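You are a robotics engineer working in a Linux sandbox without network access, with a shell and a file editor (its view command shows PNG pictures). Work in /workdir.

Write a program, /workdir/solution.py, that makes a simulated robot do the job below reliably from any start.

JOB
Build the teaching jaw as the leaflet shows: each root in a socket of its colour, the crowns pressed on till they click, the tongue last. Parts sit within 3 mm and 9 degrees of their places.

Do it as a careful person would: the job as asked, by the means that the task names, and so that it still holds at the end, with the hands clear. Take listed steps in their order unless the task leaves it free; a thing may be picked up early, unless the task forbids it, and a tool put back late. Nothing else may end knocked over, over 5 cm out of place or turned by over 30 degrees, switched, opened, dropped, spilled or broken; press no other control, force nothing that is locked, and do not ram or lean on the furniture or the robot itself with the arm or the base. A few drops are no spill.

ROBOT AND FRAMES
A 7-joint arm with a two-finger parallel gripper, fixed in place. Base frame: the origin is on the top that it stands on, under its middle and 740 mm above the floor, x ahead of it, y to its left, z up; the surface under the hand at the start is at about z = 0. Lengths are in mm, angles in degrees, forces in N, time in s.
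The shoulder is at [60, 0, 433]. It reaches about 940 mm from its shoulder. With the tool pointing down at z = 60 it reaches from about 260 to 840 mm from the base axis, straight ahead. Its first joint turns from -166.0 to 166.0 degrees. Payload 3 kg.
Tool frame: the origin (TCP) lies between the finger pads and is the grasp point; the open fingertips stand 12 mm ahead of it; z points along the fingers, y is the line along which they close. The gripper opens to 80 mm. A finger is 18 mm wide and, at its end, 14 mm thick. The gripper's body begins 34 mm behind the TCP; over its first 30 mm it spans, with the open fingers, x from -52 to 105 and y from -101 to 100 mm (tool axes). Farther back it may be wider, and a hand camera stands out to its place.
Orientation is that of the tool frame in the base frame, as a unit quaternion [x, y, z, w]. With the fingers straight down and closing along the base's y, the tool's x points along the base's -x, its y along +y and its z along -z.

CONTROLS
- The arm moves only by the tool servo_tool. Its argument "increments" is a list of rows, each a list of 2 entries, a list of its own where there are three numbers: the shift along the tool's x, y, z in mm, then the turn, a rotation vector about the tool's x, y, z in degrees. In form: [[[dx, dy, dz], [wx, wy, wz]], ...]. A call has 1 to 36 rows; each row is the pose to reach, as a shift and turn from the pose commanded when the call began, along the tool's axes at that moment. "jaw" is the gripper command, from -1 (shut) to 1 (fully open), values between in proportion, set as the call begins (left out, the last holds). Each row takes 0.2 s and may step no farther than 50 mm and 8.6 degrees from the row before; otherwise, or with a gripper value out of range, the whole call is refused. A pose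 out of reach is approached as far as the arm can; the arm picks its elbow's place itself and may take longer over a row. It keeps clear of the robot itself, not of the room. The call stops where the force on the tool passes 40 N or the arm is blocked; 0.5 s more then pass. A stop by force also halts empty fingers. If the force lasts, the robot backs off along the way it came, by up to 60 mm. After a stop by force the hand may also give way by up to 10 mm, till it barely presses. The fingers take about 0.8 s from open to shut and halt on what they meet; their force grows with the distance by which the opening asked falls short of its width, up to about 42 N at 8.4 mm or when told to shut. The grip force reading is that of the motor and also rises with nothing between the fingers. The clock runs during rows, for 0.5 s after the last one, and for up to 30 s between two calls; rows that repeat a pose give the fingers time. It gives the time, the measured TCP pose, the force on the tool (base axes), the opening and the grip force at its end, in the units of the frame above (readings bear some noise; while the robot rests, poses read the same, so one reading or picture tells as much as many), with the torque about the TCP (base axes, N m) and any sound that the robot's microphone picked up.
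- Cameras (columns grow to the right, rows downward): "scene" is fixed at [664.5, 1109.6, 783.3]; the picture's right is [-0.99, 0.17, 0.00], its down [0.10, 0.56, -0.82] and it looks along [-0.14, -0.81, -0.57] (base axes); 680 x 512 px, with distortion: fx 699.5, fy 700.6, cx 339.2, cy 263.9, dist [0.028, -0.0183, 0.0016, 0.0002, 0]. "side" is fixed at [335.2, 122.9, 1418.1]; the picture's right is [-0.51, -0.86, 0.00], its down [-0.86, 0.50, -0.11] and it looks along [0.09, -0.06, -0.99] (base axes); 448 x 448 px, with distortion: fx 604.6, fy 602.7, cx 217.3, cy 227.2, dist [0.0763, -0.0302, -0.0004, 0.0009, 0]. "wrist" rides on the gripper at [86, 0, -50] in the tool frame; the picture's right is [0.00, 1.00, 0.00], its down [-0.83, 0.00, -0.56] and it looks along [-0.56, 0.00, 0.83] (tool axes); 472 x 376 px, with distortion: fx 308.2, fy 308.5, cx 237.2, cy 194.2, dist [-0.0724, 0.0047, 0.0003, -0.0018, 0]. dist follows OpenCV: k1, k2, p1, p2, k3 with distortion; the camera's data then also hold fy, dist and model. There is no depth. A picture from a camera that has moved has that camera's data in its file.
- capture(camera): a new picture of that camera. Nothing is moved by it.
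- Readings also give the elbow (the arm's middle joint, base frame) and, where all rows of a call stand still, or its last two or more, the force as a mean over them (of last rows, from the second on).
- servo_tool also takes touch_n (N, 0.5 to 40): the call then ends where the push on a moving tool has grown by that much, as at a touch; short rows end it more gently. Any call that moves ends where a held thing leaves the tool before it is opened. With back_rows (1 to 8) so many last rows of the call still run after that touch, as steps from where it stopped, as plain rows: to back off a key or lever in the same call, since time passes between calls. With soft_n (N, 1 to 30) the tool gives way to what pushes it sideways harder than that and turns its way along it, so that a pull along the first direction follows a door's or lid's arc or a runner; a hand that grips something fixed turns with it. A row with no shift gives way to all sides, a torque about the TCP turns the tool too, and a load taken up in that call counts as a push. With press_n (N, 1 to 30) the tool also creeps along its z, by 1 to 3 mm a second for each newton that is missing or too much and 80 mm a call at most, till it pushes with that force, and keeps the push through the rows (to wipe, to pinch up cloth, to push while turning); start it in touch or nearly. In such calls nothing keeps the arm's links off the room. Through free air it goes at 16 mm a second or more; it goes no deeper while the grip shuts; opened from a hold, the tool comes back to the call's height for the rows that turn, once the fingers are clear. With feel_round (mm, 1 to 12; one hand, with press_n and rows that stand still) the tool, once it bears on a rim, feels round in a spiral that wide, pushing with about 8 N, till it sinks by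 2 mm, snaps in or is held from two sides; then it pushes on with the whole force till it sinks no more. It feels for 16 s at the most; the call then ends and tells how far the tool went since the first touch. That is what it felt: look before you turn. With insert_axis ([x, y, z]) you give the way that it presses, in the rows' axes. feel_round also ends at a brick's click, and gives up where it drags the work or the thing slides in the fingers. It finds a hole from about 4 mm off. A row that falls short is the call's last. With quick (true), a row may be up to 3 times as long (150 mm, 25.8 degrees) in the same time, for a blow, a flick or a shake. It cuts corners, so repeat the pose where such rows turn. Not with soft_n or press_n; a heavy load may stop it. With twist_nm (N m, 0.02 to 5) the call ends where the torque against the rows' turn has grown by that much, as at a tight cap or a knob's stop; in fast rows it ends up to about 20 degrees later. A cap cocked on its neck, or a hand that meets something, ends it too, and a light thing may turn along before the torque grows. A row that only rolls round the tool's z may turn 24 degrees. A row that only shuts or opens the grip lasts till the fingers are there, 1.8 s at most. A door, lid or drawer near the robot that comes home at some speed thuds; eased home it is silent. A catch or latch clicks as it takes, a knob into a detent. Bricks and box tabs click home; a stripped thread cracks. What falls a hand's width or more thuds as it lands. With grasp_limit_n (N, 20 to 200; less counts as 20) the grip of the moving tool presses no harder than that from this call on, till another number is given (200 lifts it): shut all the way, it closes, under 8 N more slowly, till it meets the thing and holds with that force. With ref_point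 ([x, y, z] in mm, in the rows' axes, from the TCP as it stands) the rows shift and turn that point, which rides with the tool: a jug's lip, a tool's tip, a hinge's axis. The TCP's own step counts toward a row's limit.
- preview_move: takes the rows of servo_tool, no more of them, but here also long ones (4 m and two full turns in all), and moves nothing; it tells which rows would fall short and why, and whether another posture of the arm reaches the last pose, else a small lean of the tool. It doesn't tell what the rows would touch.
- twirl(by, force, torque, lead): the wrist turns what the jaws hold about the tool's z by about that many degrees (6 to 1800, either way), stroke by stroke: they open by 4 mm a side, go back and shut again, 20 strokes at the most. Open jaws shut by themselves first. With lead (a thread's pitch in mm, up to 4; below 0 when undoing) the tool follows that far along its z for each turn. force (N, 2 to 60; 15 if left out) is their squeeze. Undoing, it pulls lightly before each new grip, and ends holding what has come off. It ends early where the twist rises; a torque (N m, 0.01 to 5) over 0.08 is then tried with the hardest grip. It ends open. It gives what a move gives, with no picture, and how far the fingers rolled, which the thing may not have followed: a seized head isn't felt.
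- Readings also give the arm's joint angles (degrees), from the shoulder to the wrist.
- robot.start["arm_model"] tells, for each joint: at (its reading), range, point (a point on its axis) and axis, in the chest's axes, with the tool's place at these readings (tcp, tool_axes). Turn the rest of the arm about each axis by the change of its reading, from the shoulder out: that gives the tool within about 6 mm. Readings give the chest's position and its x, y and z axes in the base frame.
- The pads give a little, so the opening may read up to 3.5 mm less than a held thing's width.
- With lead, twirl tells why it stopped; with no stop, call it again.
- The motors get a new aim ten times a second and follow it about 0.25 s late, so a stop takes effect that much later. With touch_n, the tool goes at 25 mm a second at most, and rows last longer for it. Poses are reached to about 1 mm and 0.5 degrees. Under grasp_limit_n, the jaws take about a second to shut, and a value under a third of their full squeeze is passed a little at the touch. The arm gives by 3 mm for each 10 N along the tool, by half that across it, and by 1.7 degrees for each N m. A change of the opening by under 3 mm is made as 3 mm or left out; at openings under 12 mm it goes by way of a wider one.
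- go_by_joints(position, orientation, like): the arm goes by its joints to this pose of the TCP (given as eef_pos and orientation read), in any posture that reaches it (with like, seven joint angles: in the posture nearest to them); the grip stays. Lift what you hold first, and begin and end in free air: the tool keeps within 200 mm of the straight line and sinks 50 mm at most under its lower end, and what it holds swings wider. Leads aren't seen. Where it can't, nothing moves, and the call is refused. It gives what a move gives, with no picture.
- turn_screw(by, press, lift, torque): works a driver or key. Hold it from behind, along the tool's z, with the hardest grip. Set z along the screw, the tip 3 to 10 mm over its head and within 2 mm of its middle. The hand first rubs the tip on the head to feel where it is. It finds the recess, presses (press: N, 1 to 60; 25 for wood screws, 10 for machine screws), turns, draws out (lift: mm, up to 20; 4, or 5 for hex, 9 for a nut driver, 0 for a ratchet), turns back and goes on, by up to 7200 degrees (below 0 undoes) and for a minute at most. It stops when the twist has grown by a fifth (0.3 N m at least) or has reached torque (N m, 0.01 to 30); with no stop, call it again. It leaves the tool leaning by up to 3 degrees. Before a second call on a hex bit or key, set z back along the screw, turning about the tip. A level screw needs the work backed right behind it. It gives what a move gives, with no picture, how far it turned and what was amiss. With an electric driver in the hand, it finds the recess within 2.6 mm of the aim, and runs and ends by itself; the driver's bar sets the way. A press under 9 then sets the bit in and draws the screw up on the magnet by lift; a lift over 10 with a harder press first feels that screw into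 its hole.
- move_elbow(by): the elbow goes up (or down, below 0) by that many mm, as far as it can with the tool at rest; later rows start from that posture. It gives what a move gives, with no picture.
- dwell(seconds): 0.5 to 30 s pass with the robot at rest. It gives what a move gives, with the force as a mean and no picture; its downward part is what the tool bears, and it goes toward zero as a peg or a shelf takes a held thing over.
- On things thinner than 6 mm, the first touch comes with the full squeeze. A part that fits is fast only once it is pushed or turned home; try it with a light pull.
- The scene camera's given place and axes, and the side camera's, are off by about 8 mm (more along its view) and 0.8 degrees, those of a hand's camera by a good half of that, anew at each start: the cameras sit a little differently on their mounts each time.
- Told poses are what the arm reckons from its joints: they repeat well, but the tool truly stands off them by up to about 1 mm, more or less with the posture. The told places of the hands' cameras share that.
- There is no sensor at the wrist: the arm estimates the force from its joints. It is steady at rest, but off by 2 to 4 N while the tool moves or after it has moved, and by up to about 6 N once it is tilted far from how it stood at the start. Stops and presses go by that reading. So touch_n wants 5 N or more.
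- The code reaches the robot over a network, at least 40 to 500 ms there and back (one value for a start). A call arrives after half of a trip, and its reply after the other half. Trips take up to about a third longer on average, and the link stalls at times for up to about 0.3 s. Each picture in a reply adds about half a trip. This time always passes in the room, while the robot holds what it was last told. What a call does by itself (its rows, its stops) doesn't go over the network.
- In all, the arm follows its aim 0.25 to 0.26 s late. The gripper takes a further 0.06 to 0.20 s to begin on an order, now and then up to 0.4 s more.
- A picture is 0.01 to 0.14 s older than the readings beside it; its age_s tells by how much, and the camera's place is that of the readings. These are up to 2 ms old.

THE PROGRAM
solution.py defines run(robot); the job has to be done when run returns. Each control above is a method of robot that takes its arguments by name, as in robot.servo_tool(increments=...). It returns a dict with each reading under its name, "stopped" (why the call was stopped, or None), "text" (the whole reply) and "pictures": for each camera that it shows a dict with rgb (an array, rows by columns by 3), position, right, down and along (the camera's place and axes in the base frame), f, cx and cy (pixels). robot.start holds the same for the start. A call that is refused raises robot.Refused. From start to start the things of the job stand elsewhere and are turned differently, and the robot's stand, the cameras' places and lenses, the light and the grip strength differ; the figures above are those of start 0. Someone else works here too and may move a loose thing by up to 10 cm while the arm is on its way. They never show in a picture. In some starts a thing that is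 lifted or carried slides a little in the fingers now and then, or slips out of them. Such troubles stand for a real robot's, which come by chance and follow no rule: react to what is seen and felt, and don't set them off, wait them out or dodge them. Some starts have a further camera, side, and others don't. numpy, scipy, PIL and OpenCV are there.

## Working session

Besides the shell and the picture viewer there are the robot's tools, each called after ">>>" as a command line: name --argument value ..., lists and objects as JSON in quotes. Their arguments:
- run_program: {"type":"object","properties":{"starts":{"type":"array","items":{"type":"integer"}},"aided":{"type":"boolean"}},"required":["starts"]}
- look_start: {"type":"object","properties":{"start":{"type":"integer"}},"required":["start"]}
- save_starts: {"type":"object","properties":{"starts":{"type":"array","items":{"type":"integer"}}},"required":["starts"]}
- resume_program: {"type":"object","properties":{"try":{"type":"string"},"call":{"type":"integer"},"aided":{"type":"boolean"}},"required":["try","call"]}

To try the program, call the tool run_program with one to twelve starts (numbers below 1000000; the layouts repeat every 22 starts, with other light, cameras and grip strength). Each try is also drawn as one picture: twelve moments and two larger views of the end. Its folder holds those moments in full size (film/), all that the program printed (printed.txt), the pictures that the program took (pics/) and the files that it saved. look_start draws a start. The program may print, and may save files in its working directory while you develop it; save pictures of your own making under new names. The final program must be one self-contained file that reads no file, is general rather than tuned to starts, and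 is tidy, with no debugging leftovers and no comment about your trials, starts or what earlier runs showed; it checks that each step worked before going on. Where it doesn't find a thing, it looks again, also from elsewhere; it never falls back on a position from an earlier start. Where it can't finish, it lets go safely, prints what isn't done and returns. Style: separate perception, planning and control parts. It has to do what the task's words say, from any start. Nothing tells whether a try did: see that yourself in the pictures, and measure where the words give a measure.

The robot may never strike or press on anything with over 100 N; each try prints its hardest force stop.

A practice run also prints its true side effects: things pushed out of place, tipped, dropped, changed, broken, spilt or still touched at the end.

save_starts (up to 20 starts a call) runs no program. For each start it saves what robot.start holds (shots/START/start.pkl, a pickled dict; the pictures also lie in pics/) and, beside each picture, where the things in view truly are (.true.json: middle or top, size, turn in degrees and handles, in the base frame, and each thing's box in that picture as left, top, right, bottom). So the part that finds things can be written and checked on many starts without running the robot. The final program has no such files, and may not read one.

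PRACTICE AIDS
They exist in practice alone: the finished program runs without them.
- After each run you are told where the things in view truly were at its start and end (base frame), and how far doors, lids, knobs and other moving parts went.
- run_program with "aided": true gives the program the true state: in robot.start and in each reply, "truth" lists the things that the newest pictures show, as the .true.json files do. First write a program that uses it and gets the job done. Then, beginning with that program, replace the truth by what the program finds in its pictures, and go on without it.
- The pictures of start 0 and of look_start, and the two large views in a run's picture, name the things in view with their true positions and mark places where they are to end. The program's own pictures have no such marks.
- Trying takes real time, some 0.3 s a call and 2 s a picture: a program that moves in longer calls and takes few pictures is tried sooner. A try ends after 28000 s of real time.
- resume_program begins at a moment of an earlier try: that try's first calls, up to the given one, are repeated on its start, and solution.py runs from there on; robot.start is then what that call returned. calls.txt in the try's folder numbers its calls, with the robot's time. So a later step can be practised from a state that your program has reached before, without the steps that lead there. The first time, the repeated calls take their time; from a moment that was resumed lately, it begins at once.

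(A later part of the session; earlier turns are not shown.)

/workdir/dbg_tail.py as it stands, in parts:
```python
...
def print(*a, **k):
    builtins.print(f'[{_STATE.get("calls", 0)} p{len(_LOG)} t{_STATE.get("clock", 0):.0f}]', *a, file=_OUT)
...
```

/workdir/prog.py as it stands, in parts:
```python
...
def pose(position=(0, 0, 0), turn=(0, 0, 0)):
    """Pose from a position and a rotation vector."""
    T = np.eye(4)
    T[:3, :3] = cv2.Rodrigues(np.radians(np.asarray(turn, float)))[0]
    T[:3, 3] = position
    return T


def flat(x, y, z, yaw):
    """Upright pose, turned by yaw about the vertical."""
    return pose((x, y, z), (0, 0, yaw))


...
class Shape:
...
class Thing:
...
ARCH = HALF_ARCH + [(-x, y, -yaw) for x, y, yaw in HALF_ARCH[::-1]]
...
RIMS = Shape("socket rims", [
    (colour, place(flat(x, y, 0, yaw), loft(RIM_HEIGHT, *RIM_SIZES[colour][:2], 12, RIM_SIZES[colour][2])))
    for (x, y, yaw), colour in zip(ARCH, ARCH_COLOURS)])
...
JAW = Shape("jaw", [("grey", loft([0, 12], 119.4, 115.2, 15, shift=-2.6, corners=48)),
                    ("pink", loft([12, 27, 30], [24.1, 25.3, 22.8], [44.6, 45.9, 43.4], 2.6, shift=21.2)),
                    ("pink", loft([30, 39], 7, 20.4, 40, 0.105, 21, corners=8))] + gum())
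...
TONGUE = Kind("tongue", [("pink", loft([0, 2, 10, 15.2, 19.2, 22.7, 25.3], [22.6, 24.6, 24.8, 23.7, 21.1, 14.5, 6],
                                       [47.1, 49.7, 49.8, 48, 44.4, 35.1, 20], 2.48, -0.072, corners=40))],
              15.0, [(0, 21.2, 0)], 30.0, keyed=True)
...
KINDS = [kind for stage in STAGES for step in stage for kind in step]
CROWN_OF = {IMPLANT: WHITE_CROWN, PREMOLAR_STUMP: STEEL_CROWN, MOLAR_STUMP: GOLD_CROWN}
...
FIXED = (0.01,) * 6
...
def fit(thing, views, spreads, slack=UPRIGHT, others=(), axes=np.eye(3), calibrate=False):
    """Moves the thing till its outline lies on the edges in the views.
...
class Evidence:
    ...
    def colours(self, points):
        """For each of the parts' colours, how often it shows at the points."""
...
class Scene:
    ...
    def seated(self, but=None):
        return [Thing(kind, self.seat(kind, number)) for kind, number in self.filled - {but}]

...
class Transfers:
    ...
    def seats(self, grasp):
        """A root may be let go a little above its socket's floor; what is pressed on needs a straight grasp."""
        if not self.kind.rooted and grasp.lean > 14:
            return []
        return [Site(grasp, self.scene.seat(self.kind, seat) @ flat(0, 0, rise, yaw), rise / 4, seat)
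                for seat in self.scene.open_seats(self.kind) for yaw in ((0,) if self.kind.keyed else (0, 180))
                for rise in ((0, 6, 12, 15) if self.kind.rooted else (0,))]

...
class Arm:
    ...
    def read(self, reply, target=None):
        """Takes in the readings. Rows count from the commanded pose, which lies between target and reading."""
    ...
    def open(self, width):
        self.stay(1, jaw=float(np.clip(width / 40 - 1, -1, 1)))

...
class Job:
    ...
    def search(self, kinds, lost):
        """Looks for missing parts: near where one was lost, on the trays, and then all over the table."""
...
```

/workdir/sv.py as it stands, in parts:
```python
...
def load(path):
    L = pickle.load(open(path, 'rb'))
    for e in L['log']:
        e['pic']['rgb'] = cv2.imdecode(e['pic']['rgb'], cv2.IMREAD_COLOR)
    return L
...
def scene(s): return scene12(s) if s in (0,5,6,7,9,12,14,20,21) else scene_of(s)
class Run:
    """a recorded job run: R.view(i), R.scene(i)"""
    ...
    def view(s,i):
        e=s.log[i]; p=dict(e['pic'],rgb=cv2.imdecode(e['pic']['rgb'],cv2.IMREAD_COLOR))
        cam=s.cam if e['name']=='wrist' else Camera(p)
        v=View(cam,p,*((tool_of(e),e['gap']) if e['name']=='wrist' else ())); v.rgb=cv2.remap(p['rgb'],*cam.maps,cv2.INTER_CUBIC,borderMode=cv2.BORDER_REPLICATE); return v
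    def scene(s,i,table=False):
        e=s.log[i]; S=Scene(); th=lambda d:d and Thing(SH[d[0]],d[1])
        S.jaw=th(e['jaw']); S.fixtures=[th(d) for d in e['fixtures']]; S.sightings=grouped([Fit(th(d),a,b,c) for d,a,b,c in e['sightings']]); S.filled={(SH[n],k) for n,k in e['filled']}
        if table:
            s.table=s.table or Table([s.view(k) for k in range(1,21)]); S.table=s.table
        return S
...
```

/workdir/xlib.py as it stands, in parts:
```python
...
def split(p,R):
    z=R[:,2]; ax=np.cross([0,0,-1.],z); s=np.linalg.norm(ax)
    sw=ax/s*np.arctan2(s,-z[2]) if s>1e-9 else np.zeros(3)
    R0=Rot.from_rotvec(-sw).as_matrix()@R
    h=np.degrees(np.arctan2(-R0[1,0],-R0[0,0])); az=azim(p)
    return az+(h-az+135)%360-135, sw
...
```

```bash
cd /workdir && python - <<'EOF'
import glob,re,collections
for f in sorted(glob.glob('runs/01[5-9]_*/calls2.txt')+glob.glob('runs/02[12]_*/calls2.txt')):
    seq=[]
    out=[]
    L=open(f).read().split('\n')
    for i,l in enumerate(L):
        m=re.search(r"'press_n': (\d+)",l)
        if m and 'feel_round' not in l and int(m.group(1)) in (18,24,30):
            r=l.split('->')[1]
            z=float(re.search(r"\[([^]]*)\]",r).group(1).split(',')[2]); F=float(re.search(r"F\[([^]]*)\]",r).group(1).split(',')[2])
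            gap=float(re.search(r"gap([\d.]+)",r).group(1)); gf=float(re.search(r"gf([\d.]+)",r).group(1))
            lim=re.search(r"limit at (\d+)",r)
            if m.group(1)=='18': out.append(f"| g{gap:.0f} gf{gf:.0f}")
            out.append(f"{m.group(1)}:z{z:.1f},F{F:.0f}{'*' if ' snap' in r else ''}{'!'+lim.group(1) if lim else ''}")
    s=' '.join(out)
    if '24:' in s or 'g0' in s: print(f.split('/')[1][-11:], s[:330])
EOF
```

```text
015_start22 | g0 gf30 18:z76.8,F19* | g0 gf0 18:z79.2,F4*!44
015_start23 | g0 gf24 18:z76.9,F17* | g0 gf24 18:z78.7,F16* | g29 gf31 18:z59.9,F20*
015_start24 | g0 gf29 18:z78.7,F18* | g1 gf0 18:z77.9,F19*
015_start25 | g0 gf9 18:z77.5,F18* | g0 gf29 18:z78.6,F18*
015_start26 | g0 gf22 18:z78.7,F18* | g0 gf23 18:z77.6,F18 24:z76.5,F25*
015_start29 | g0 gf0 18:z78.5,F18* | g0 gf7 18:z77.6,F18 24:z76.9,F23*
015_start30 | g0 gf27 18:z78.6,F17* | g0 gf27 18:z77.4,F18 24:z76.7,F24*
015_start32 | g0 gf19 18:z78.3,F17 24:z77.9,F24 30:z78.2,F29 30:z77.8,F28 | g0 gf22 18:z79.5,F17 24:z78.5,F23*
015_start33 | g0 gf24 18:z78.6,F18* | g0 gf24 18:z77.3,F18 24:z76.4,F25*
015_start35 | g0 gf31 18:z79.7,F16 24:z79.5,F23 30:z78.9,F29* | g0 gf24 18:z78.2,F19 24:z77.1,F23*
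015_start36 | g0 gf26 18:z77.5,F18 24:z76.7,F24* | g0 gf26 18:z79.6,F18 24:z78.5,F24*
018_start27 | g23 gf38 18:z60.2,F18* | g29 gf38 18:z61.8,F18 24:z60.1,F22* | g29 gf38 18:z63.4,F18*
018_start28 | g23 gf32 18:z60.0,F16* | g29 gf32 18:z60.1,F19* | g29 gf32 18:z60.2,F17 24:z57.8,F24*
018_start32 | g29 gf28 18:z68.7,F14* | g29 gf28 18:z60.7,F16* | g23 gf28 18:z63.7,F17 24:z60.2,F19 30:z56.8,F28*
018_start34 | g23 gf35 18:z59.6,F19* | g29 gf35 18:z61.4,F18 24:z60.0,F24*
018_start35 | g23 gf35 18:z61.3,F18 24:z60.1,F22* | g29 gf33 18:z61.1,F18 24:z60.7,F23 30:z58.0,F30* | g29 gf32 18:z60.2,F16*
018_start37 | g29 gf27 18:z60.1,F16 24:z57.6,F23* | g23 gf27 18:z60.4,F16 24:z57.5,F25*
018_start38 | g23 gf32 18:z59.7,F16* | g29 gf31 18:z61.5,F18 24:z61.3,F23 30:z57.9,F25*
018_start39 | g23 gf42 18:z60.5,F17* | g29 gf42 18:z61.2,F16 24:z60.3,F23*
018_start40 | g29 gf26 18:z58.8,F15 24:z57.3,F24* | g23 gf25 18:z60.2,F16 24:z57.3,F24*
018_start41 | g29 gf37 18:z60.3,F16* | g23 gf38 18:z61.3,F18 24:z58.7,F21 30:z57.5,F31*
018_start42 | g29 gf38 18:z60.2,F16* | g23 gf38 18:z60.8,F18 24:z58.9,F22* | g29 gf38 18:z60.7,F19 24:z59.2,F22*
019_start32 | g28 gf29 18:z69.9,F15* | g23 gf28 18:z63.3,F17 24:z61.4,F21 30:z57.5,F26*
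019_start43 | g29 gf40 18:z61.8,F17 24:z61.6,F23 30:z60.2,F29* | g28 gf39 18:z69.4,F17* | g23 gf39 18:z60.0,F19*
019_start44 | g29 gf33 18:z63.5,F18 24:z61.1,F24* | g29 gf33 18:z59.9,F21*
019_start45 | g29 gf34 18:z60.9,F16 24:z59.5,F23* | g23 gf34 18:z59.6,F23*
019_start46 | g29 gf42 18:z64.3,F17 24:z63.2,F22*
019_start47 | g29 gf34 18:z60.8,F17 24:z59.6,F24* | g23 gf33 18:z62.8,F18*
019_start49 | g23 gf36 18:z61.5,F18 24:z60.1,F23* | g29 gf36 18:z60.8,F18 24:z59.9,F24*
019_start50 | g23 gf30 18:z60.6,F19* | g29 gf30 18:z60.7,F18 24:z59.0,F22*
021_start52 | g23 gf32 18:z60.0,F17* | g31 gf32 18:z59.9,F17* | g31 gf32 18:z61.1,F18 24:z58.6,F22*
022_start46 | g23 gf42 18:z60.1,F17* | g29 gf42 18:z63.9,F17 24:z62.6,F24*
022_start54 | g23 gf23 18:z65.5,F18 24:z63.8,F25* | g29 gf23 18:z61.8,F17 24:z57.6,F19 30:z54.7,F4*!62
022_start56 | g23 gf24 18:z59.8,F16 24:z57.4,F24* | g29 gf23 18:z59.7,F17 24:z56.2,F18*
022_start57 | g23 gf26 18:z58.2,F17* | g29 gf26 18:z60.0,F15 24:z55.0,F22 30:z54.9,F28 30:z54.9,F28 | g0 gf20 18:z77.2,F17 24:z76.3,F24*
022_start58 | g29 gf35 18:z59.9,F19* | g29 gf35 18:z60.1,F17* | g23 gf35 18:z60.5,F18 24:z57.7,F21*
022_start59 | g29 gf31 18:z59.6,F16* | g23 gf30 18:z61.4,F16 24:z59.0,F21*
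022_start60 | g23 gf27 18:z60.3,F17* | g29 gf27 18:z61.3,F17 24:z57.4,F20 30:z55.0,F2*!79
022_start61 | g23 gf29 18:z59.8,F13* | g29 gf29 18:z60.2,F16 24:z57.3,F22*
```

```bash
cd /workdir && awk -F'[][ ]' '$2>=474 && $2<=576' runs/022_start48/out.txt | cut -c1-200 | head -50; grep -h "seating steel" runs/0{18,19,21,22}_*/out.txt | awk '{print $8,$9,$10,$12}' | sort -n | head -30 | tr '\n' ';'; cat t_crop.py | head -30; cat t_seat3.py | head -60
```

```text
[474 p134 t947]    find jaw True [0.2 0. ] 0.43
[474 p134 t947]    seating molar stump 0 0.61 0.45 n297 proud 0.1 [-0.9  0.8 -0.2]
[474 p134 t947]    seating premolar stump 0 0.53 0.65 n207 proud 0.2 [ 0.2 -0.4 -0.5]
[474 p134 t947]    seating implant 0 0.39 0.57 n258 proud -0.2 [0.2 0.3 1. ]
[474 p134 t947]    seating wisdom tooth 0 0.59 0.37 n382 proud 0.2 [0.2 0.4 0.6]
[474 p134 t947]    seating wisdom tooth 1 0.52 0.26 n472 proud 0.2 [-0.   0.1 -0. ]
[474 p134 t947]    seating molar 0 0.51 0.42 n408 proud 0.2 [ 0.  -0.6 -0.2]
[474 p134 t947]    seating molar 1 0.52 0.36 n479 proud 0.2 [-0.1  0.9  1.5]
[474 p134 t947]    seating premolar 0 0.51 0.53 n320 proud -0.3 [-0.4  0.2 -0.2]
[474 p134 t947]    seating premolar 1 0.50 0.54 n284 proud -0.3 [-0.7  0.5 -0.4]
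[474 p134 t947]    seating premolar 2 0.52 0.40 n344 proud -0.1 [-0.3  0.5 -0.1]
[474 p134 t947]    seating canine 0 0.54 0.41 n268 proud 0.1 [-0.9  0.4 -0.2]
[474 p134 t947]    seating canine 1 0.54 0.40 n270 proud 0.4 [0.1 0.1 0.2]
[474 p134 t947]    seating incisor 0 0.61 0.43 n246 proud -0.0 [-0.3  0.4 -0.4]
[474 p134 t947]    seating incisor 1 0.61 0.51 n248 proud -0.1 [ 0.4  0.2 -0. ]
[474 p134 t947]    seating incisor 2 0.57 0.53 n249 proud -0.1 [ 0.6 -0.1  0.3]
[474 p134 t947]    seating incisor 3 0.52 0.52 n236 proud 0.0 [ 0.6 -0.2 -0.1]
[481 p137 t966]    unmoved tray 0.00 n0 [0. 0.]
[481 p137 t966]    close 0.65 0.75 n351 =0.44
[481 p137 t966] gold crown [566.8 336.6   8.9] yaw 26 tilt 0 lean0 askew0 roll0 w28.5+9 tcp[ 0. -0. 14.] tools 0->0 cost1.0 seat0 z45
[484 p138 t978]    hover 0.70 0.84 142 [0.9 0.5] [0.1 0.2] 0.63 0.78
[488 p138 t986]    grip 28.9 28.5
[492 p139 t991]    hold 0.24 [-0.1  0.2 -0.9] [0.3 0.7 0.2]
[492 p139 t991]    jaw 0.48/0.43 n153 shift 0.9
[495 p139 t996]    short 1.1 [0.7 0. ] [-4.0, 0.7, 5.9] False 
[495 p139 t996]    short 1.1 [0.7 0. ] [-4.0, 0.7, 5.9] False 
[502 p140 t1004]    seating gold crown 0 0.69 0.57 n137 proud -0.4 [-0.1 -0.7 -1. ]
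[511 p143 t1022]    close 0.58 0.54 n147 =0.25
[511 p143 t1022] steel crown [785.9  94.3   9.9] yaw 138 tilt 0 lean0 askew0 roll0 w23.6+9 tcp[ 0.  0. 14.] tools 0->0 cost2.4 seat0 z45
[514 p144 t1032]    hover 0.66 0.22 52 [0.5 0.3] [0.1 1.1] 0.57 0.45
[518 p144 t1040]    grip 23.0 23.6
[523 p145 t1050]    hold 0.21 [-0.  -0.1 -0.9] [ 0.2  1.5 -0. ]
[523 p145 t1050]    jaw 0.41/0.43 n174 shift 1.1
[526 p145 t1056]    short 0.9 [ 0.4 -0.3] [-1.5, -0.4, 5.8] False 
[526 p145 t1056]    short 0.9 [ 0.4 -0.3] [-1.5, -0.4, 5.8] False 
[533 p146 t1063]    seating steel crown 0 0.40 0.53 n65 proud 0.8 [ 0.6 -0.5  0.1]
[542 p149 t1079]    close 0.63 0.73 n324 =0.41
[542 p149 t1079] white crown [776.5 244.1   9. ] yaw 162 tilt 0 lean0 askew0 roll0 w29.5+9 tcp[ 0.  0. 14.] tools 0->0 cost1.8 seat0 z45
[545 p150 t1088]    hover 0.71 0.81 128 [0.9 0.5] [0.1 0.3] 0.62 0.75
[549 p150 t1097]    grip 29.1 29.5
[554 p151 t1104]    hold 0.17 [-0.2  0.2 -0.3] [ 0.5  0.  -0.7]
[554 p151 t1104]    jaw 0.51/0.43 n117 shift 0.6
[558 p151 t1111]    short 0.3 [ 0.4 -0.3] [-2.6, 0.0, 6.6] True 
[562 p152 t1115]    seating white crown 0 0.61 0.54 n126 proud 1.4 [0.4 1.1 0.4]
[574 p158 t1134]    find jaw True [0.1 0. ] 0.42
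[574 p158 t1134]    seating gold crown 0 0.54 0.40 n584 proud 0.1 [ 1.6 -0.4 -0.5]
[574 p158 t1134]    seating steel crown 0 0.30 0.52 n262 proud 0.8 [ 2.1 -0.1  0.4]
[574 p158 t1134] NOT HOME steel crown 0
[574 p158 t1134]    seating white crown 0 0.48 0.51 n462 proud -0.1 [-1.   0.7  0.9]
[574 p158 t1134]    seating premolar stump 0 0.30 0.10 n199 proud -0.2 [-1.4 -0.1 -0.5]
0.30 0.52 n262 0.8;0.31 0.66 n263 -0.2;0.32 0.63 n271 -0.1;0.32 0.81 n61 -0.0;0.33 0.57 n265 0.6;0.33 0.69 n97 -0.0;0.33 0.77 n258 12.1;0.34 0.67 n244 0.5;0.34 0.68 n268 1.0;0.35 0.63 n248 0.6;0.35 0.67 n244 0.8;0.35 0.68 n242 0.6;0.35 0.68 n263 0.7;0.35 0.70 n251 0.5;0.35 0.74 n63 0.8;0.35 0.76 n86 0.3;0.35 0.80 n237 0.6;0.36 0.52 n271 0.9;0.36 0.54 n258 0.7;0.36 0.59 n260 0.5;0.36 0.63 n263 0.7;0.36 0.66 n260 0.6;0.36 0.75 n261 0.9;0.36 0.75 n274 0.2;0.37 0.57 n313 0.8;0.37 0.64 n93 0.4;0.37 0.81 n276 0.5;0.38 0.65 n79 -1.1;0.38 0.69 n262 1.0;0.38 0.69 n281 1.2;from sv import *
# t_crop.py RUN "[idx]" "(x,y,z)" size zoom [o]
R=Run(sys.argv[1]); c=np.array(eval(sys.argv[3]),float); size=int(sys.argv[4]); zoom=float(sys.argv[5]); ov=len(sys.argv)>6; ims=[]
for i in eval(f'list({sys.argv[2]})'):
    v=R.view(i); S=R.scene(min(i+int(sys.argv[7]) if len(sys.argv)>7 else i,len(R.log)-1)); th=[t for t in S.things if t.shape is not STAND]+list(filter(None,[R.held(i)]))
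    im=overlay(v,th if ov else [],zoom,c,size,others=[],step=3); cv2.putText(im,str(i),(5,20),0,.7,(255,255,0),2); ims.append(im)
save('a',mosaic(ims,3))
"""single-view seating after each release, and review seating"""
from sv import *
import re
K={k.name:k for k in KINDS}
for name in sys.argv[1:]:
    R=Run(name); js=0.4; bad=[]; n=0; last=None; rev=0
    for l in open(f'runs/{name}/out.txt'):
        p=re.search(r' p(\d+)',l); p=p and int(p.group(1))
        if 'find jaw True' in l or '] survey' in l: js=float(l.split()[-1]); last=p
        m=re.search(r'seating ([a-z ]+) (\d) ([\d.]+) ([\d.]+) n\d+ proud (\S+)',l)
        if not m: continue
        kind,seat=K[m.group(1)],int(m.group(2))
        if p==last and kind not in (IMPLANT,STEEL_CROWN,GOLD_CROWN,WHITE_CROWN,PREMOLAR_STUMP,TONGUE): continue
        S=R.scene(min(p,len(R.log)-1) if p==last else p-1); S.filled=R.scene(p-1).filled; S.jaw_support=js
        V=[R.view(k) for k in (range(p-6,p) if p==last else [p-1])]
        part,home=S.seating(kind,seat,V); n+=1
        old=float(m.group(3))>=0.7*js and float(m.group(4))>=0.3 and abs(float(m.group(5)))<2.2
        if not home or not old: bad.append((p,kind.name,'rev' if p==last else 'one',int(old),int(home),part is not None,m.group(5)))
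    print(name,n,*bad,sep='\n   '); sys.stdout.flush()
```

```bash
cd /workdir && awk '$1>=340 && $1<=372' runs/022_start55/calls2.txt | cut -c1-220; sed -n 115,130p runs/022_start55/out.txt | cut -c1-200; cat > t_tmp.py <<'EOF'
from sv import *
R=Run('022_start55'); last=None
for i,e in enumerate(R.log[:110]):
    for t in e['truth'] or []:
        if 'wisdom' in t['name']:
            k=np.round(t['middle'])
            if last is None or np.abs(k-last).max()>1: print(i,e['number'],e['clock'],k,t.get('turn'))
            last=k
EOF
OMP_NUM_THREADS=1 python t_tmp.py; grep -h "wisdom tooth \[" runs/015_start33/out.txt runs/01*_start11/out.txt | cut -c1-220
```

```text
340 servo_tool [[-0.2, -0.1, -0.3], [-0.1, 0.0, 0.1]] {} -> t765.1 [792.1, 144.6, 127.9] F[0.2, 0.9, -1.0] gap36.4 gf0.1 - None q[11.4, 59.2, -0.4, 71.8, 0.5, 48.9, -115.7]
341 servo_tool [[-0.1, 0.1, 88.4], [-0.0, 0.0, 0.1]] {'touch_n': 12} -> t769.8 [792.1, 144.8, 38.8] F[0.2, 1.8, 1.7] gap36.4 gf0.1 - None q[11.1, 71.5, 0.1, 62.8, -0.1, 45.7, -114.9]
342 servo_tool [[0, 0, 0], [0, 0, 0]] {'jaw': -1, 'grasp_limit_n': 36} -> t771.5 [792.1, 144.8, 38.8] F[0.2, 1.8, 1.6] gap26.6 gf39.1 - None q[11.1, 71.5, 0.1, 62.8, -0.1, 45.7, -114.9]
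343 servo_tool [[-0.0, 0.0, -30.2], [0.0, 0.0, 0.0]] {} -> t773.2 [791.6, 144.6, 68.3] F[-0.1, 1.0, 1.3] gap26.6 gf38.7 - None q[10.9, 66.9, 0.3, 66.8, -0.4, 46.3, -114.8]
344 servo_tool [[-0.0, -0.1, -58.2], [0.0, 0.0, -0.2]] {} -> t775.1 [792.0, 144.5, 126.9] F[-0.1, 2.8, -0.2] gap26.6 gf38.9 - None q[10.7, 59.5, 0.7, 71.2, -1.0, 49.6, -114.8]
345 go_by_joints [761.8 196.4 152.1] {} -> t776.5 [762.4, 196.7, 152.6] F[0.3, 1.2, -0.2] gap26.6 gf39.0 - None q[14.7, 53.1, 1.3, 79.1, -1.7, 48.0, -110.1]
346 go_by_joints [462.1 -23.9 127. ] {} -> t779.6 [461.9, -24.2, 126.9] F[0.8, 1.7, 0.1] gap26.6 gf39.5 - None q[-2.9, 19.4, -0.4, 153.2, 0.4, 7.3, -41.2]
348 servo_tool [[-0.1, -0.5, -0.7], [0.0, 0.3, 0.4]] {} -> t781.3 [462.9, -25.0, 127.9] F[0.3, 1.8, 1.6] gap26.6 gf38.8 - None q[-2.1, 19.2, -1.2, 152.9, 0.2, 8.1, -40.5]
349 servo_tool [[-0.4, 0.5, 70.1], [-0.1, -0.1, 0.0]] {'touch_n': 12} -> t785.4 [462.4, -24.5, 57.5] F[-0.7, 3.1, 1.4] gap26.6 gf38.6 - None q[-2.5, 33.5, -0.7, 147.9, 0.0, -1.2, -40.2]
350 servo_tool [[0, 0, 0], [0, 0, 0]] {'jaw': -0.10999999999999999} -> t787.1 [462.4, -24.5, 57.5] F[-0.4, 3.1, 1.5] gap35.6 gf0.0 - None q[-2.5, 33.5, -0.7, 147.9, 0.0, -1.2, -40.2]
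351 servo_tool [[0.2, -0.0, -30.1], [0.0, 0.0, 0.0]] {} -> t788.8 [462.0, -24.2, 88.2] F[1.9, 1.7, 0.4] gap35.6 gf0.0 - None q[-2.4, 27.3, -0.9, 150.5, -0.2, 2.5, -40.0]
352 servo_tool [[0.2, -0.2, -39.8], [-0.0, -0.1, 0.0]] {} -> t790.6 [462.5, -24.3, 127.6] F[-1.8, 1.5, -1.4] gap35.6 gf0.1 - None q[-3.2, 19.3, -0.2, 153.2, 0.0, 7.4, -40.5]
354 go_by_joints [809.9 192.2 150.2] {} -> t794.4 [809.8, 192.1, 150.2] F[-1.7, 1.5, 0.5] gap35.6 gf0.0 - None q[6.5, 54.6, 9.4, 88.3, 6.7, 11.3, -26.0]
355 go_by_joints [834.2 198.4 100.2] {} -> t795.8 [834.2, 197.7, 100.3] F[-1.0, 2.7, 1.6] gap35.6 gf0.1 - None q[7.6, 65.5, 8.7, 75.5, 5.9, 13.3, -26.0]
357 go_by_joints [810.4 245.7 150.2] {} -> t799.5 [810.5, 245.3, 150.0] F[-0.6, 2.2, -3.4] gap35.6 gf0.0 - None q[37.8, 61.9, -23.7, 75.6, -5.8, 29.8, 63.6]
358 go_by_joints [834.2 253.5 100.2] {} -> t801.0 [834.4, 253.3, 100.1] F[-0.7, 3.9, -1.1] gap35.6 gf0.1 - None q[34.1, 73.9, -22.3, 59.3, -4.7, 33.6, 63.9]
360 go_by_joints [864.1 202.  125.4] {} -> t802.8 [864.2, 201.6, 125.4] F[-1.7, 1.3, -0.6] gap35.6 gf0.0 - None q[28.6, 73.0, -21.1, 56.8, -4.1, 34.7, 58.1]
361 go_by_joints [862.4 225.9 115.7] {} -> t809.0 [862.9, 225.9, 116.3] F[-1.2, 0.9, 0.5] gap35.6 gf0.0 - None q[18.1, 73.4, -3.2, 52.7, -4.8, 35.5, -159.2]
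363 servo_tool [[0, 0, 0], [0, 0, 0]] {'jaw': 0.11499999999999999} -> t818.7 [862.8, 225.9, 115.9] F[-1.4, 1.0, 0.5] gap44.5 gf0.1 - None q[18.0, 73.5, -3.2, 52.7, -4.8, 35.5, -159.1]
364 go_by_joints [874.  225.9 159.1] {} -> t820.0 [874.0, 225.1, 159.0] F[0.0, 2.3, -0.3] gap44.5 gf0.1 - None q[17.4, 70.9, -2.5, 50.7, -5.0, 40.1, -159.9]
366 go_by_joints [819.4 189.9 138.9] {} -> t825.0 [819.5, 189.7, 138.9] F[0.1, 2.1, 0.6] gap44.5 gf0.0 - None q[10.6, 58.7, 3.9, 76.0, 2.8, 30.2, -20.1]
368 go_by_joints [787.  225.9 121.3] {} -> t828.0 [786.8, 226.0, 121.2] F[-1.6, 2.1, 0.2] gap44.5 gf0.1 - None q[27.4, 56.9, -11.8, 90.0, -5.5, 7.5, 28.5]
370 go_by_joints [819.4 262.  138.9] {} -> t830.5 [819.5, 261.5, 139.2] F[-1.1, 2.3, -0.9] gap44.5 gf0.1 - None q[26.1, 66.6, -8.7, 59.7, -6.4, 44.9, 57.7]
372 go_by_joints [869.9 285.9  98.1] {} -> t848.2 [869.9, 286.3, 97.6] F[-1.6, 3.5, 0.1] gap44.5 gf0.0 - None q[23.1, 83.7, -6.7, 39.7, -7.8, 31.3, 29.5]
[335 p96 t754] wisdom tooth [791.9 144.7  22.1] yaw -143 tilt 0 lean0 askew0 roll0 w27.7+9 tcp[-0.  0. 39.] tools 0->0 cost1.1 seat1 z18
[337 p97 t761]    hover 0.68 0.49 127 [0.5 0.4] [0.1 0.1] 0.66 0.60
[342 p97 t772]    grip 26.6 27.7
[347 p98 t780]    hold 0.37 [0.1 0.  0.4] [ 0.1 -0.3  0.4]
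[347 p98 t780]    jaw 0.40/0.41 n252 shift 0.6
[349 p98 t785]    short 0.9 [ 0.  -0.1] [-0.7, 3.1, 1.4] False 
[349 p98 t785]    short 0.9 [ 0.  -0.1] [-0.7, 3.1, 1.4] False 
[353 p99 t791]    seating wisdom tooth 1 0.65 0.66 n110 proud -0.2 [0.6 0.4 0.3]
[362 p102 t809] SETBACK the wisdom tooth isn't where it was
[371 p106 t830]    unmoved tray 0.00 n0 [0. 0.]
[371 p106 t830]    about [882. 226.  22.] [1]
[377 p109 t854]    close 0.69 0.75 n364 =0.46
[377 p109 t854]    leeway 4
[377 p109 t854]    leeway 8
[377 p109 t854]    leeway 14
[377 p109 t854] SETBACK there is no way to take the wisdom tooth
[328 p96 t692] wisdom tooth [791.5 143.3  22.1] yaw 36 tilt 0 lean0 askew0 roll0 w27.7+9 tcp[ 0. -0. 39.] tools 0->0 cost1.1 seat1 z18
[339 p100 t714] wisdom tooth [882.2 223.8  22.1] yaw 57 tilt 0 lean45 askew15 roll0 w29.1+9 tcp[-1.  4. 42.] tools 45->45 cost8.7 seat1 z18
[389 p112 t820]    search wisdom tooth [792. 143.  22.] 4 1
[394 p114 t833] wisdom tooth [836.8  57.2  11.3] yaw 105 tilt 80 lean47 askew10 roll-16 w28.1+5.5 tcp[-9. -1. 44.] tools 33->47 cost20.1 TABLE [500. 375.] tilt0
[412 p118 t891] wisdom tooth [836.8  57.2  11.3] yaw 106 tilt 80 lean47 askew10 roll-16 w28.1+5.5 tcp[-9. -1. 44.] tools 33->47 cost23.8 TABLE [500. 375.] tilt0
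[437 p125 t990] wisdom tooth [836.9  57.   11.4] yaw -76 tilt 80 lean47 askew10 roll-16 w28.4+5.5 tcp[ 7.  2. 44.] tools 33->47 cost26.4 TABLE [500. 375.] tilt0
[454 p129 t1050] wisdom tooth [836.9  57.1  11.5] yaw -76 tilt 80 lean47 askew10 roll-16 w28.1+5.5 tcp[ 9.  1. 44.] tools 33->47 cost31.9 TABLE [500. 375.] tilt0
[483 p135 t1131] wisdom tooth [500.5 377.3  22.1] yaw 0 tilt 0 lean0 askew0 roll0 w25.9+9 tcp[ 0.  0. 39.] tools 0->0 cost1.0 seat0 z18Traceback (most recent call last):
  File "/workdir/t_tmp.py", line 6, in <module>
    k=np.round(t['middle'])
               ~^^^^^^^^^^
KeyError: 'middle'
grep: runs/01*_start11/out.txt: No such file or directory
```

```bash
cd /workdir && cat sv.py | sed -n 1,200p | grep -A40 "class Run"; python - <<'EOF'
import pickle
L=pickle.load(open('/workdir/runs/022_start55/log.pkl','rb'))['log']
print(L[99]['truth'][:2])
EOF
OMP_NUM_THREADS=1 python t_crop.py 022_start55 "range(98,107)" "(900,255,20)" 220 2
```

```text
class Run:
    """a recorded job run: R.view(i), R.scene(i)"""
    def __init__(s,name):
        s.L=pickle.load(open(f'/workdir/runs/{name}/log.pkl','rb')); s.log=s.L['log']; s.cam=Camera(s.L['start']['pictures']['wrist'])
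        for e in s.log[:40]:
            if e['name']=='wrist': View(s.cam,dict(e['pic'],rgb=np.zeros((376,472,3),np.uint8)),tool_of(e),e['gap'])
        s.cam.correction=s.log[-1]['correction']; s.cam.cast=s.log[-1]['cast']; s.table=None
    def view(s,i):
        e=s.log[i]; p=dict(e['pic'],rgb=cv2.imdecode(e['pic']['rgb'],cv2.IMREAD_COLOR))
        cam=s.cam if e['name']=='wrist' else Camera(p)
        v=View(cam,p,*((tool_of(e),e['gap']) if e['name']=='wrist' else ())); v.rgb=cv2.remap(p['rgb'],*cam.maps,cv2.INTER_CUBIC,borderMode=cv2.BORDER_REPLICATE); return v
    def scene(s,i,table=False):
        e=s.log[i]; S=Scene(); th=lambda d:d and Thing(SH[d[0]],d[1])
        S.jaw=th(e['jaw']); S.fixtures=[th(d) for d in e['fixtures']]; S.sightings=grouped([Fit(th(d),a,b,c) for d,a,b,c in e['sightings']]); S.filled={(SH[n],k) for n,k in e['filled']}
        if table:
            s.table=s.table or Table([s.view(k) for k in range(1,21)]); S.table=s.table
        return S
    def held(s,i):
        d=s.log[i]['held']; return d and Thing(SH[d[0]],tool_of(s.log[i])@d[1])
    def truth(s,i):
        tr=s.log[i]['truth']; return (tr['things'] if isinstance(tr,dict) else tr) or []

def grouped(fits):
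    spots={}
    for found in sorted(fits, key=lambda found: -found.score):
        first = next((thing for thing in spots if overlap(thing, found.thing)), found.thing)
        spots.setdefault(first, {}).setdefault(found.thing.shape, found)
    return list(spots.values())
def allfits(S): return [f for r in S.sightings for f in r.values()]
def tell(f): return f'{f.thing.shape.name} {f.thing.middle.round()} tilt{tilt_of(f.thing.pose):.0f} yaw{yaw_of(f.thing.pose):.0f} s{f.support:.2f} p{f.paint:.2f} n{f.count} ={f.score:.2f}'
[{'name': 'teaching jaw', 'centre': [483.0, 82.0, 22.0], 'size': [240.0, 232.0, 43.0], 'yaw': -133.0, 'tilt': 0, 'foot_top_z': [0.0, 43.0]}, {'name': 'model incisor', 'centre': [440.0, 160.0, 43.0], 'size': [17.0, 17.0, 50.0], 'yaw': -157.0, 'tilt': 0, 'foot_top_z': [18.0, 68.0]}]
```

View /workdir/v/a.png

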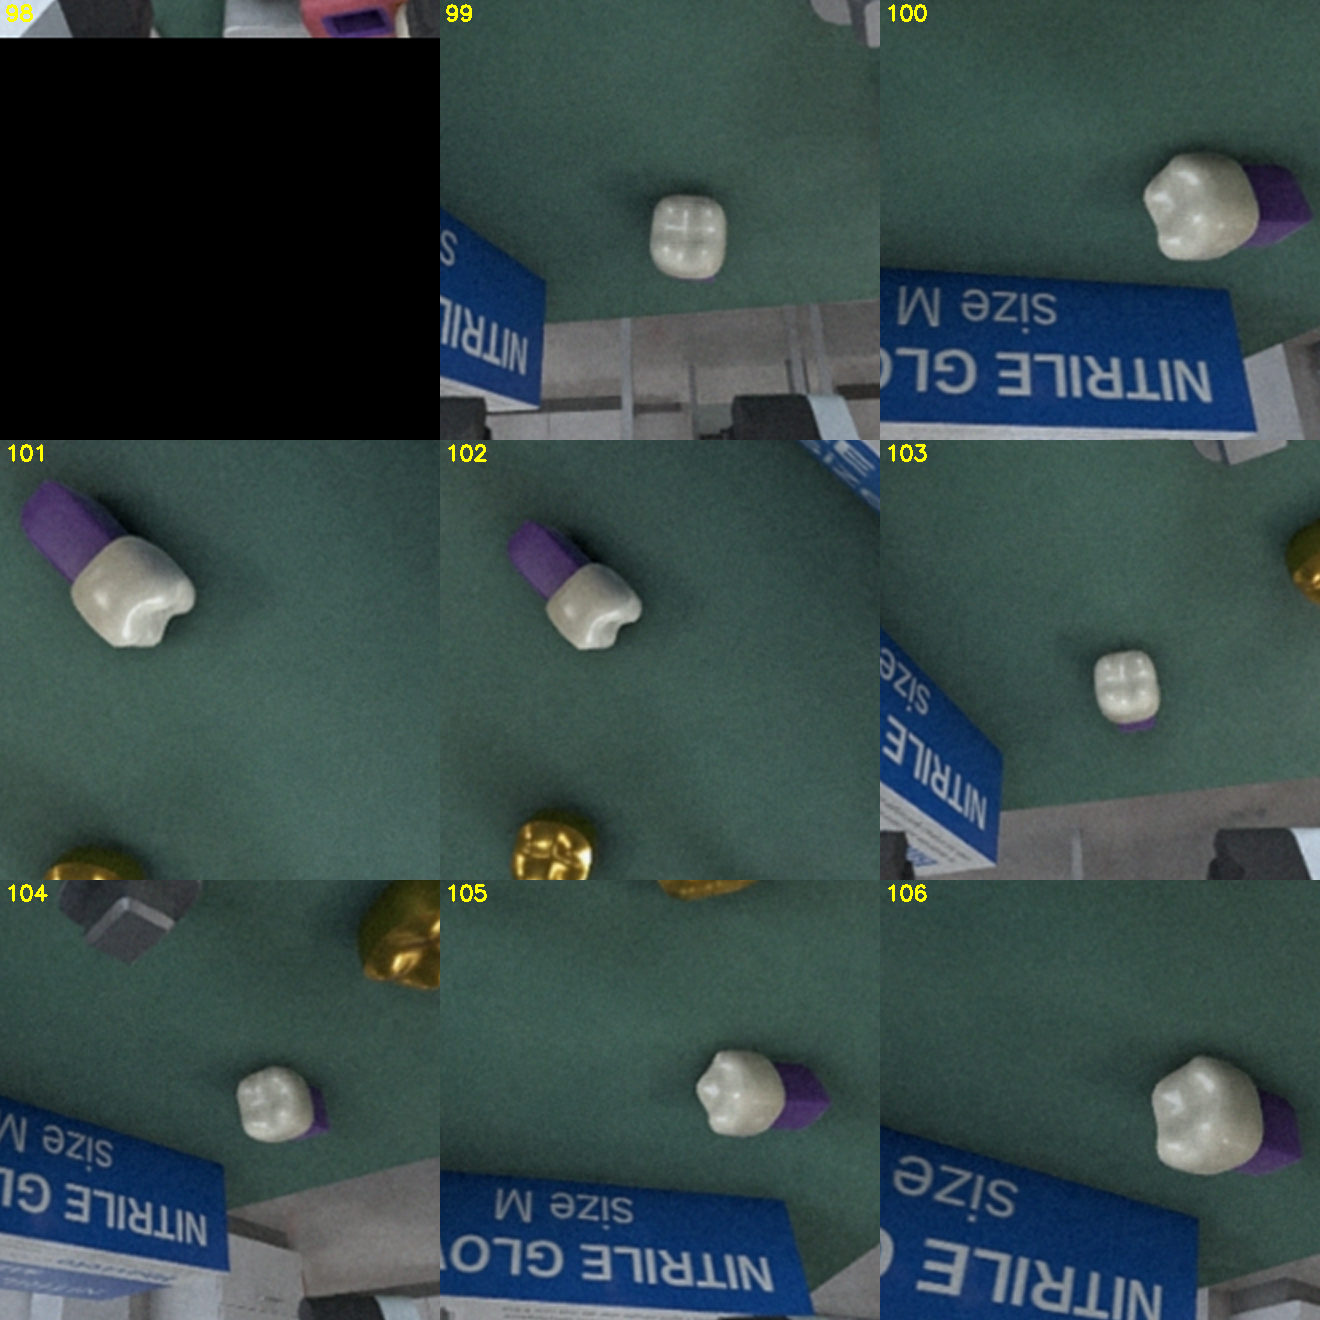

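```bash
cd /workdir && cat > t_moved.py <<'EOF'
"""when did things move, by the truth in the log"""
import pickle,sys,numpy as np
for name in sys.argv[1:]:
    L=pickle.load(open(f'/workdir/runs/{name}/log.pkl','rb'))['log']; seen=[]; print('==',name)
    for i,e in enumerate(L):
        tr=e['truth']; tr=(tr['things'] if isinstance(tr,dict) else tr) or []
        for t in tr:
            c=np.array(t['centre'])
            if not any(n==t['name'] and np.linalg.norm(c-k)<4 for n,k in seen):
                seen.append((t['name'],c))
                if i>27 and c[2]<34 and np.linalg.norm(c[:2]-e['jaw'][1][:2,3])>125 or (i>27 and 'jaw' in t['name']): print(' ',i,'call',e['number'],'t',e['clock'],t['name'],c,'tilt',t.get('tilt'),'tool',np.round(e['eef_pos']))
EOF
python t_moved.py 022_start{55,57,58,59,60,61,53} | head -60; python - <<'EOF'
import pickle,numpy as np
L=pickle.load(open('/workdir/runs/022_start55/log.pkl','rb'))['log']
for i,e in enumerate(L[:101]):
    for t in e['truth'] or []:
        if 'wisdom' in t['name']: print(i,e['number'],t['centre'],end='; ')
EOF
```

```text
== 022_start55
  99 call 356 t 795.8 model wisdom tooth [926. 284.  13.] tilt 81 tool [834. 198. 100.]
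== 022_start57
  62 call 197 t 415.2 model canine [251. 475.  27.] tilt 0 tool [238. 475. 122.]
  170 call 551 t 1350.0 model implant [733. 362.  11.] tilt 74 tool [726. 285. 137.]
  316 call 952 t 2309.2 model implant [274. 377.  20.] tilt 0 tool [285. 391. 113.]
== 022_start58
  67 call 214 t 420.6 model molar stump [332. 403.  13.] tilt 82 tool [412. 223. 130.]
  110 call 396 t 738.8 model implant [375. 400.  20.] tilt 0 tool [385. 417. 113.]
== 022_start59
  80 call 270 t 534.0 model premolar [526. 425.  25.] tilt 0 tool [535. 431. 119.]
  117 call 419 t 816.8 model wisdom tooth [527. 425.  23.] tilt 0 tool [558. 444. 111.]
== 022_start60
  73 call 245 t 534.5 model premolar [381. 189.  22.] tilt 82 tool [285. 292. 192.]
  119 call 373 t 920.5 model premolar [527. -25.  25.] tilt 0 tool [545. -25. 118.]
  132 call 423 t 1033.1 model molar [412. 525.  13.] tilt 78 tool [391. 456. 111.]
  143 call 468 t 1176.6 model molar [ 51. 526.  24.] tilt 0 tool [ 50. 545. 117.]
== 022_start61
  62 call 199 t 398.5 model canine [476. 500.  27.] tilt 0 tool [465. 494. 121.]
  77 call 255 t 530.8 model wisdom tooth [420. 348.  11.] tilt 79 tool [486. 330. 127.]
== 022_start53
  163 call 455 t 1228.7 model premolar [351. 300.  25.] tilt 0 tool [344. 290. 118.]
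  179 call 518 t 1356.1 model molar [720. 101.  13.] tilt 78 tool [823. 110. 140.]
0 1 [883.0, 225.0, 23.0]; 1 4 [883.0, 225.0, 23.0]; 2 6 [883.0, 225.0, 23.0]; 3 8 [883.0, 225.0, 23.0]; 4 10 [883.0, 225.0, 23.0]; 5 12 [883.0, 225.0, 23.0]; 6 14 [883.0, 225.0, 23.0]; 7 16 [883.0, 225.0, 23.0]; 8 18 [883.0, 225.0, 23.0]; 9 20 [883.0, 225.0, 23.0]; 10 22 [883.0, 225.0, 23.0]; 11 24 [883.0, 225.0, 23.0]; 12 26 [883.0, 225.0, 23.0]; 13 28 [883.0, 225.0, 23.0]; 14 30 [883.0, 225.0, 23.0]; 15 32 [883.0, 225.0, 23.0]; 16 34 [883.0, 225.0, 23.0]; 17 36 [883.0, 225.0, 23.0]; 18 39 [883.0, 225.0, 23.0]; 19 41 [883.0, 225.0, 23.0]; 20 43 [883.0, 225.0, 23.0]; 21 45 [883.0, 225.0, 23.0]; 22 47 [883.0, 225.0, 23.0]; 23 49 [883.0, 225.0, 23.0]; 24 51 [883.0, 225.0, 23.0]; 25 53 [883.0, 225.0, 23.0]; 26 55 [883.0, 225.0, 23.0]; 27 58 [883.0, 225.0, 23.0]; 28 61 [883.0, 225.0, 23.0]; 29 63 [883.0, 225.0, 23.0]; 30 65 [883.0, 225.0, 23.0]; 31 73 [883.0, 225.0, 23.0]; 32 79 [883.0, 225.0, 23.0]; 33 81 [883.0, 225.0, 23.0]; 34 83 [883.0, 225.0, 23.0]; 35 85 [883.0, 225.0, 23.0]; 36 87 [883.0, 225.0, 23.0]; 37 96 [883.0, 225.0, 23.0]; 38 102 [883.0, 225.0, 23.0]; 39 105 [883.0, 225.0, 23.0]; 40 107 [883.0, 225.0, 23.0]; 41 109 [883.0, 225.0, 23.0]; 42 111 [883.0, 225.0, 23.0]; 43 120 [883.0, 225.0, 23.0]; 44 126 [883.0, 225.0, 23.0]; 45 128 [883.0, 225.0, 23.0]; 46 131 [883.0, 225.0, 23.0]; 47 134 [883.0, 225.0, 23.0]; 48 136 [883.0, 225.0, 23.0]; 49 145 [883.0, 225.0, 23.0]; 50 155 [883.0, 225.0, 23.0]; 51 157 [883.0, 225.0, 23.0]; 52 159 [883.0, 225.0, 23.0]; 53 162 [883.0, 225.0, 23.0]; 54 165 [883.0, 225.0, 23.0]; 55 173 [883.0, 225.0, 23.0]; 56 179 [883.0, 225.0, 23.0]; 57 182 [883.0, 225.0, 23.0]; 58 185 [883.0, 225.0, 23.0]; 59 188 [883.0, 225.0, 23.0]; 60 190 [883.0, 225.0, 23.0]; 61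 200 [883.0, 225.0, 23.0]; 62 206 [883.0, 225.0, 23.0]; 63 208 [883.0, 225.0, 23.0]; 64 210 [883.0, 225.0, 23.0]; 65 213 [883.0, 225.0, 23.0]; 66 215 [883.0, 225.0, 23.0]; 67 224 [883.0, 225.0, 23.0]; 68 230 [883.0, 225.0, 23.0]; 69 232 [883.0, 225.0, 23.0]; 70 235 [883.0, 225.0, 23.0]; 71 238 [883.0, 225.0, 23.0]; 72 240 [883.0, 225.0, 23.0]; 73 249 [883.0, 225.0, 23.0]; 74 255 [883.0, 225.0, 23.0]; 75 257 [883.0, 225.0, 23.0]; 76 259 [883.0, 225.0, 23.0]; 77 261 [883.0, 225.0, 23.0]; 78 263 [883.0, 225.0, 23.0]; 79 273 [883.0, 225.0, 23.0]; 80 279 [883.0, 225.0, 23.0]; 81 282 [883.0, 225.0, 23.0]; 82 284 [883.0, 225.0, 23.0]; 83 286 [883.0, 225.0, 23.0]; 84 288 [883.0, 225.0, 23.0]; 85 296 [883.0, 225.0, 23.0]; 86 302 [883.0, 225.0, 23.0]; 87 305 [883.0, 225.0, 23.0]; 88 308 [883.0, 225.0, 23.0]; 89 311 [883.0, 225.0, 23.0]; 90 313 [883.0, 225.0, 23.0]; 91 322 [883.0, 225.0, 23.0]; 92 328 [883.0, 225.0, 23.0]; 93 330 [883.0, 225.0, 23.0]; 94 332 [883.0, 225.0, 23.0]; 95 335 [883.0, 225.0, 23.0]; 96 337 [883.0, 225.0, 23.0]; 97 347 [883.0, 225.0, 23.0]; 98 353 [883.0, 225.0, 23.0]; 99 356 [926.0, 284.0, 13.0]; 100 359 [926.0, 286.0, 12.0]; 
```

```bash
cd /workdir && cat > t_seat4.py <<'EOF'
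"""part against what is under it, in the 6-view looks at the jaw (present and absent) and single views"""
from sv import *
import re
UNDER={c:s for s,c in CROWN_OF.items()}
rows=[]
def measure(S,kind,n,V):
    seat=S.seat(kind,n); others=[S.jaw,*S.fixtures,*S.seated((kind,n))]
    fits=[fit(Thing(kind,seat@flat(0,0,r,0)),V,[2,1.5,1],(0.7,0.7,3,2,2,2),others) for r in (0,5,10,15,20)]
    best=max(fits,key=lambda f:f.score*(1.2 if f is fits[0] else 1))
    if kind in UNDER:
        u=UNDER[kind]; others=[t for t in others if t.shape is not u]
        un=fit(Thing(u,S.seat(u,0)),V,[1.5,1],(0.5,0.5,1,1,1,1),others)
    elif kind is TONGUE:
        un=fit(Thing(Shape('peg',[('pink',JAW.pieces[2])]),S.jaw.pose),V,[1,.8],FIXED,others[1:])
    else:
        k=int(np.argmin([np.linalg.norm(np.subtract(a[:2],kind.seats[n][:2,3])) for a in ARCH]))
        un=fit(Thing(Shape('rim',[(RIMS.colours[k],RIMS.pieces[k])]),S.jaw.pose),V,[1,.8],FIXED,others)
    return best.support,best.paint,best.count,best.thing.pose[2,3]-seat[2,3],un.support,un.paint,un.count
K={k.name:k for k in KINDS}
for name in sys.argv[2:]:
    R=Run(name); js=.4; last=None
    for l in open(f'runs/{name}/out.txt'):
        p=re.search(r' p(\d+)',l); p=p and int(p.group(1))
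        if 'NOT HOME' in l and name!='022_start48': break
        if 'find jaw True' in l or '] survey' in l:
            js=float(l.split()[-1]); last=p
            if p>len(R.log)-1: S=R.scene(len(R.log)-1)
            else: S=R.scene(p)
            S.filled=R.scene(p-1).filled; V=[R.view(k) for k in range(p-6,p)]
            for kind in KINDS:
                for n in range(len(kind.seats)):
                    if (CROWN_OF.get(kind),0) in S.filled or (kind in UNDER and (UNDER[kind],0) not in S.filled): continue
                    if kind.rooted and (TONGUE,0) in S.filled and n: continue
                    rows.append((name,p,kind.name,n,6,(kind,n) in S.filled,js,*measure(S,kind,n,V)))
            if name=='022_start48' and p>150: break
        m=re.search(r'seating ([a-z ]+) (\d)',l)
        if m and p!=last:
            kind,n=K[m.group(1)],int(m.group(2)); S=R.scene(p-1)
            rows.append((name,p,kind.name,n,1,True,js,*measure(S,kind,n,[R.view(p-1)])))
    pickle.dump(rows,open(sys.argv[1],'wb'))
EOF
(OMP_NUM_THREADS=1 timeout 560 python t_seat4.py s4a.pkl 022_start{48,46,51,53,54,56} 019_start{43,44,45,47} &
OMP_NUM_THREADS=1 timeout 560 python t_seat4.py s4b.pkl 022_start{57,58,59,60,61} 019_start{49,50,42} 018_start{27,28} ; wait); python -c "
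import pickle;print([len(pickle.load(open(f,'rb'))) for f in ('s4a.pkl','s4b.pkl')])"
```

```text
[1010, 898]
```

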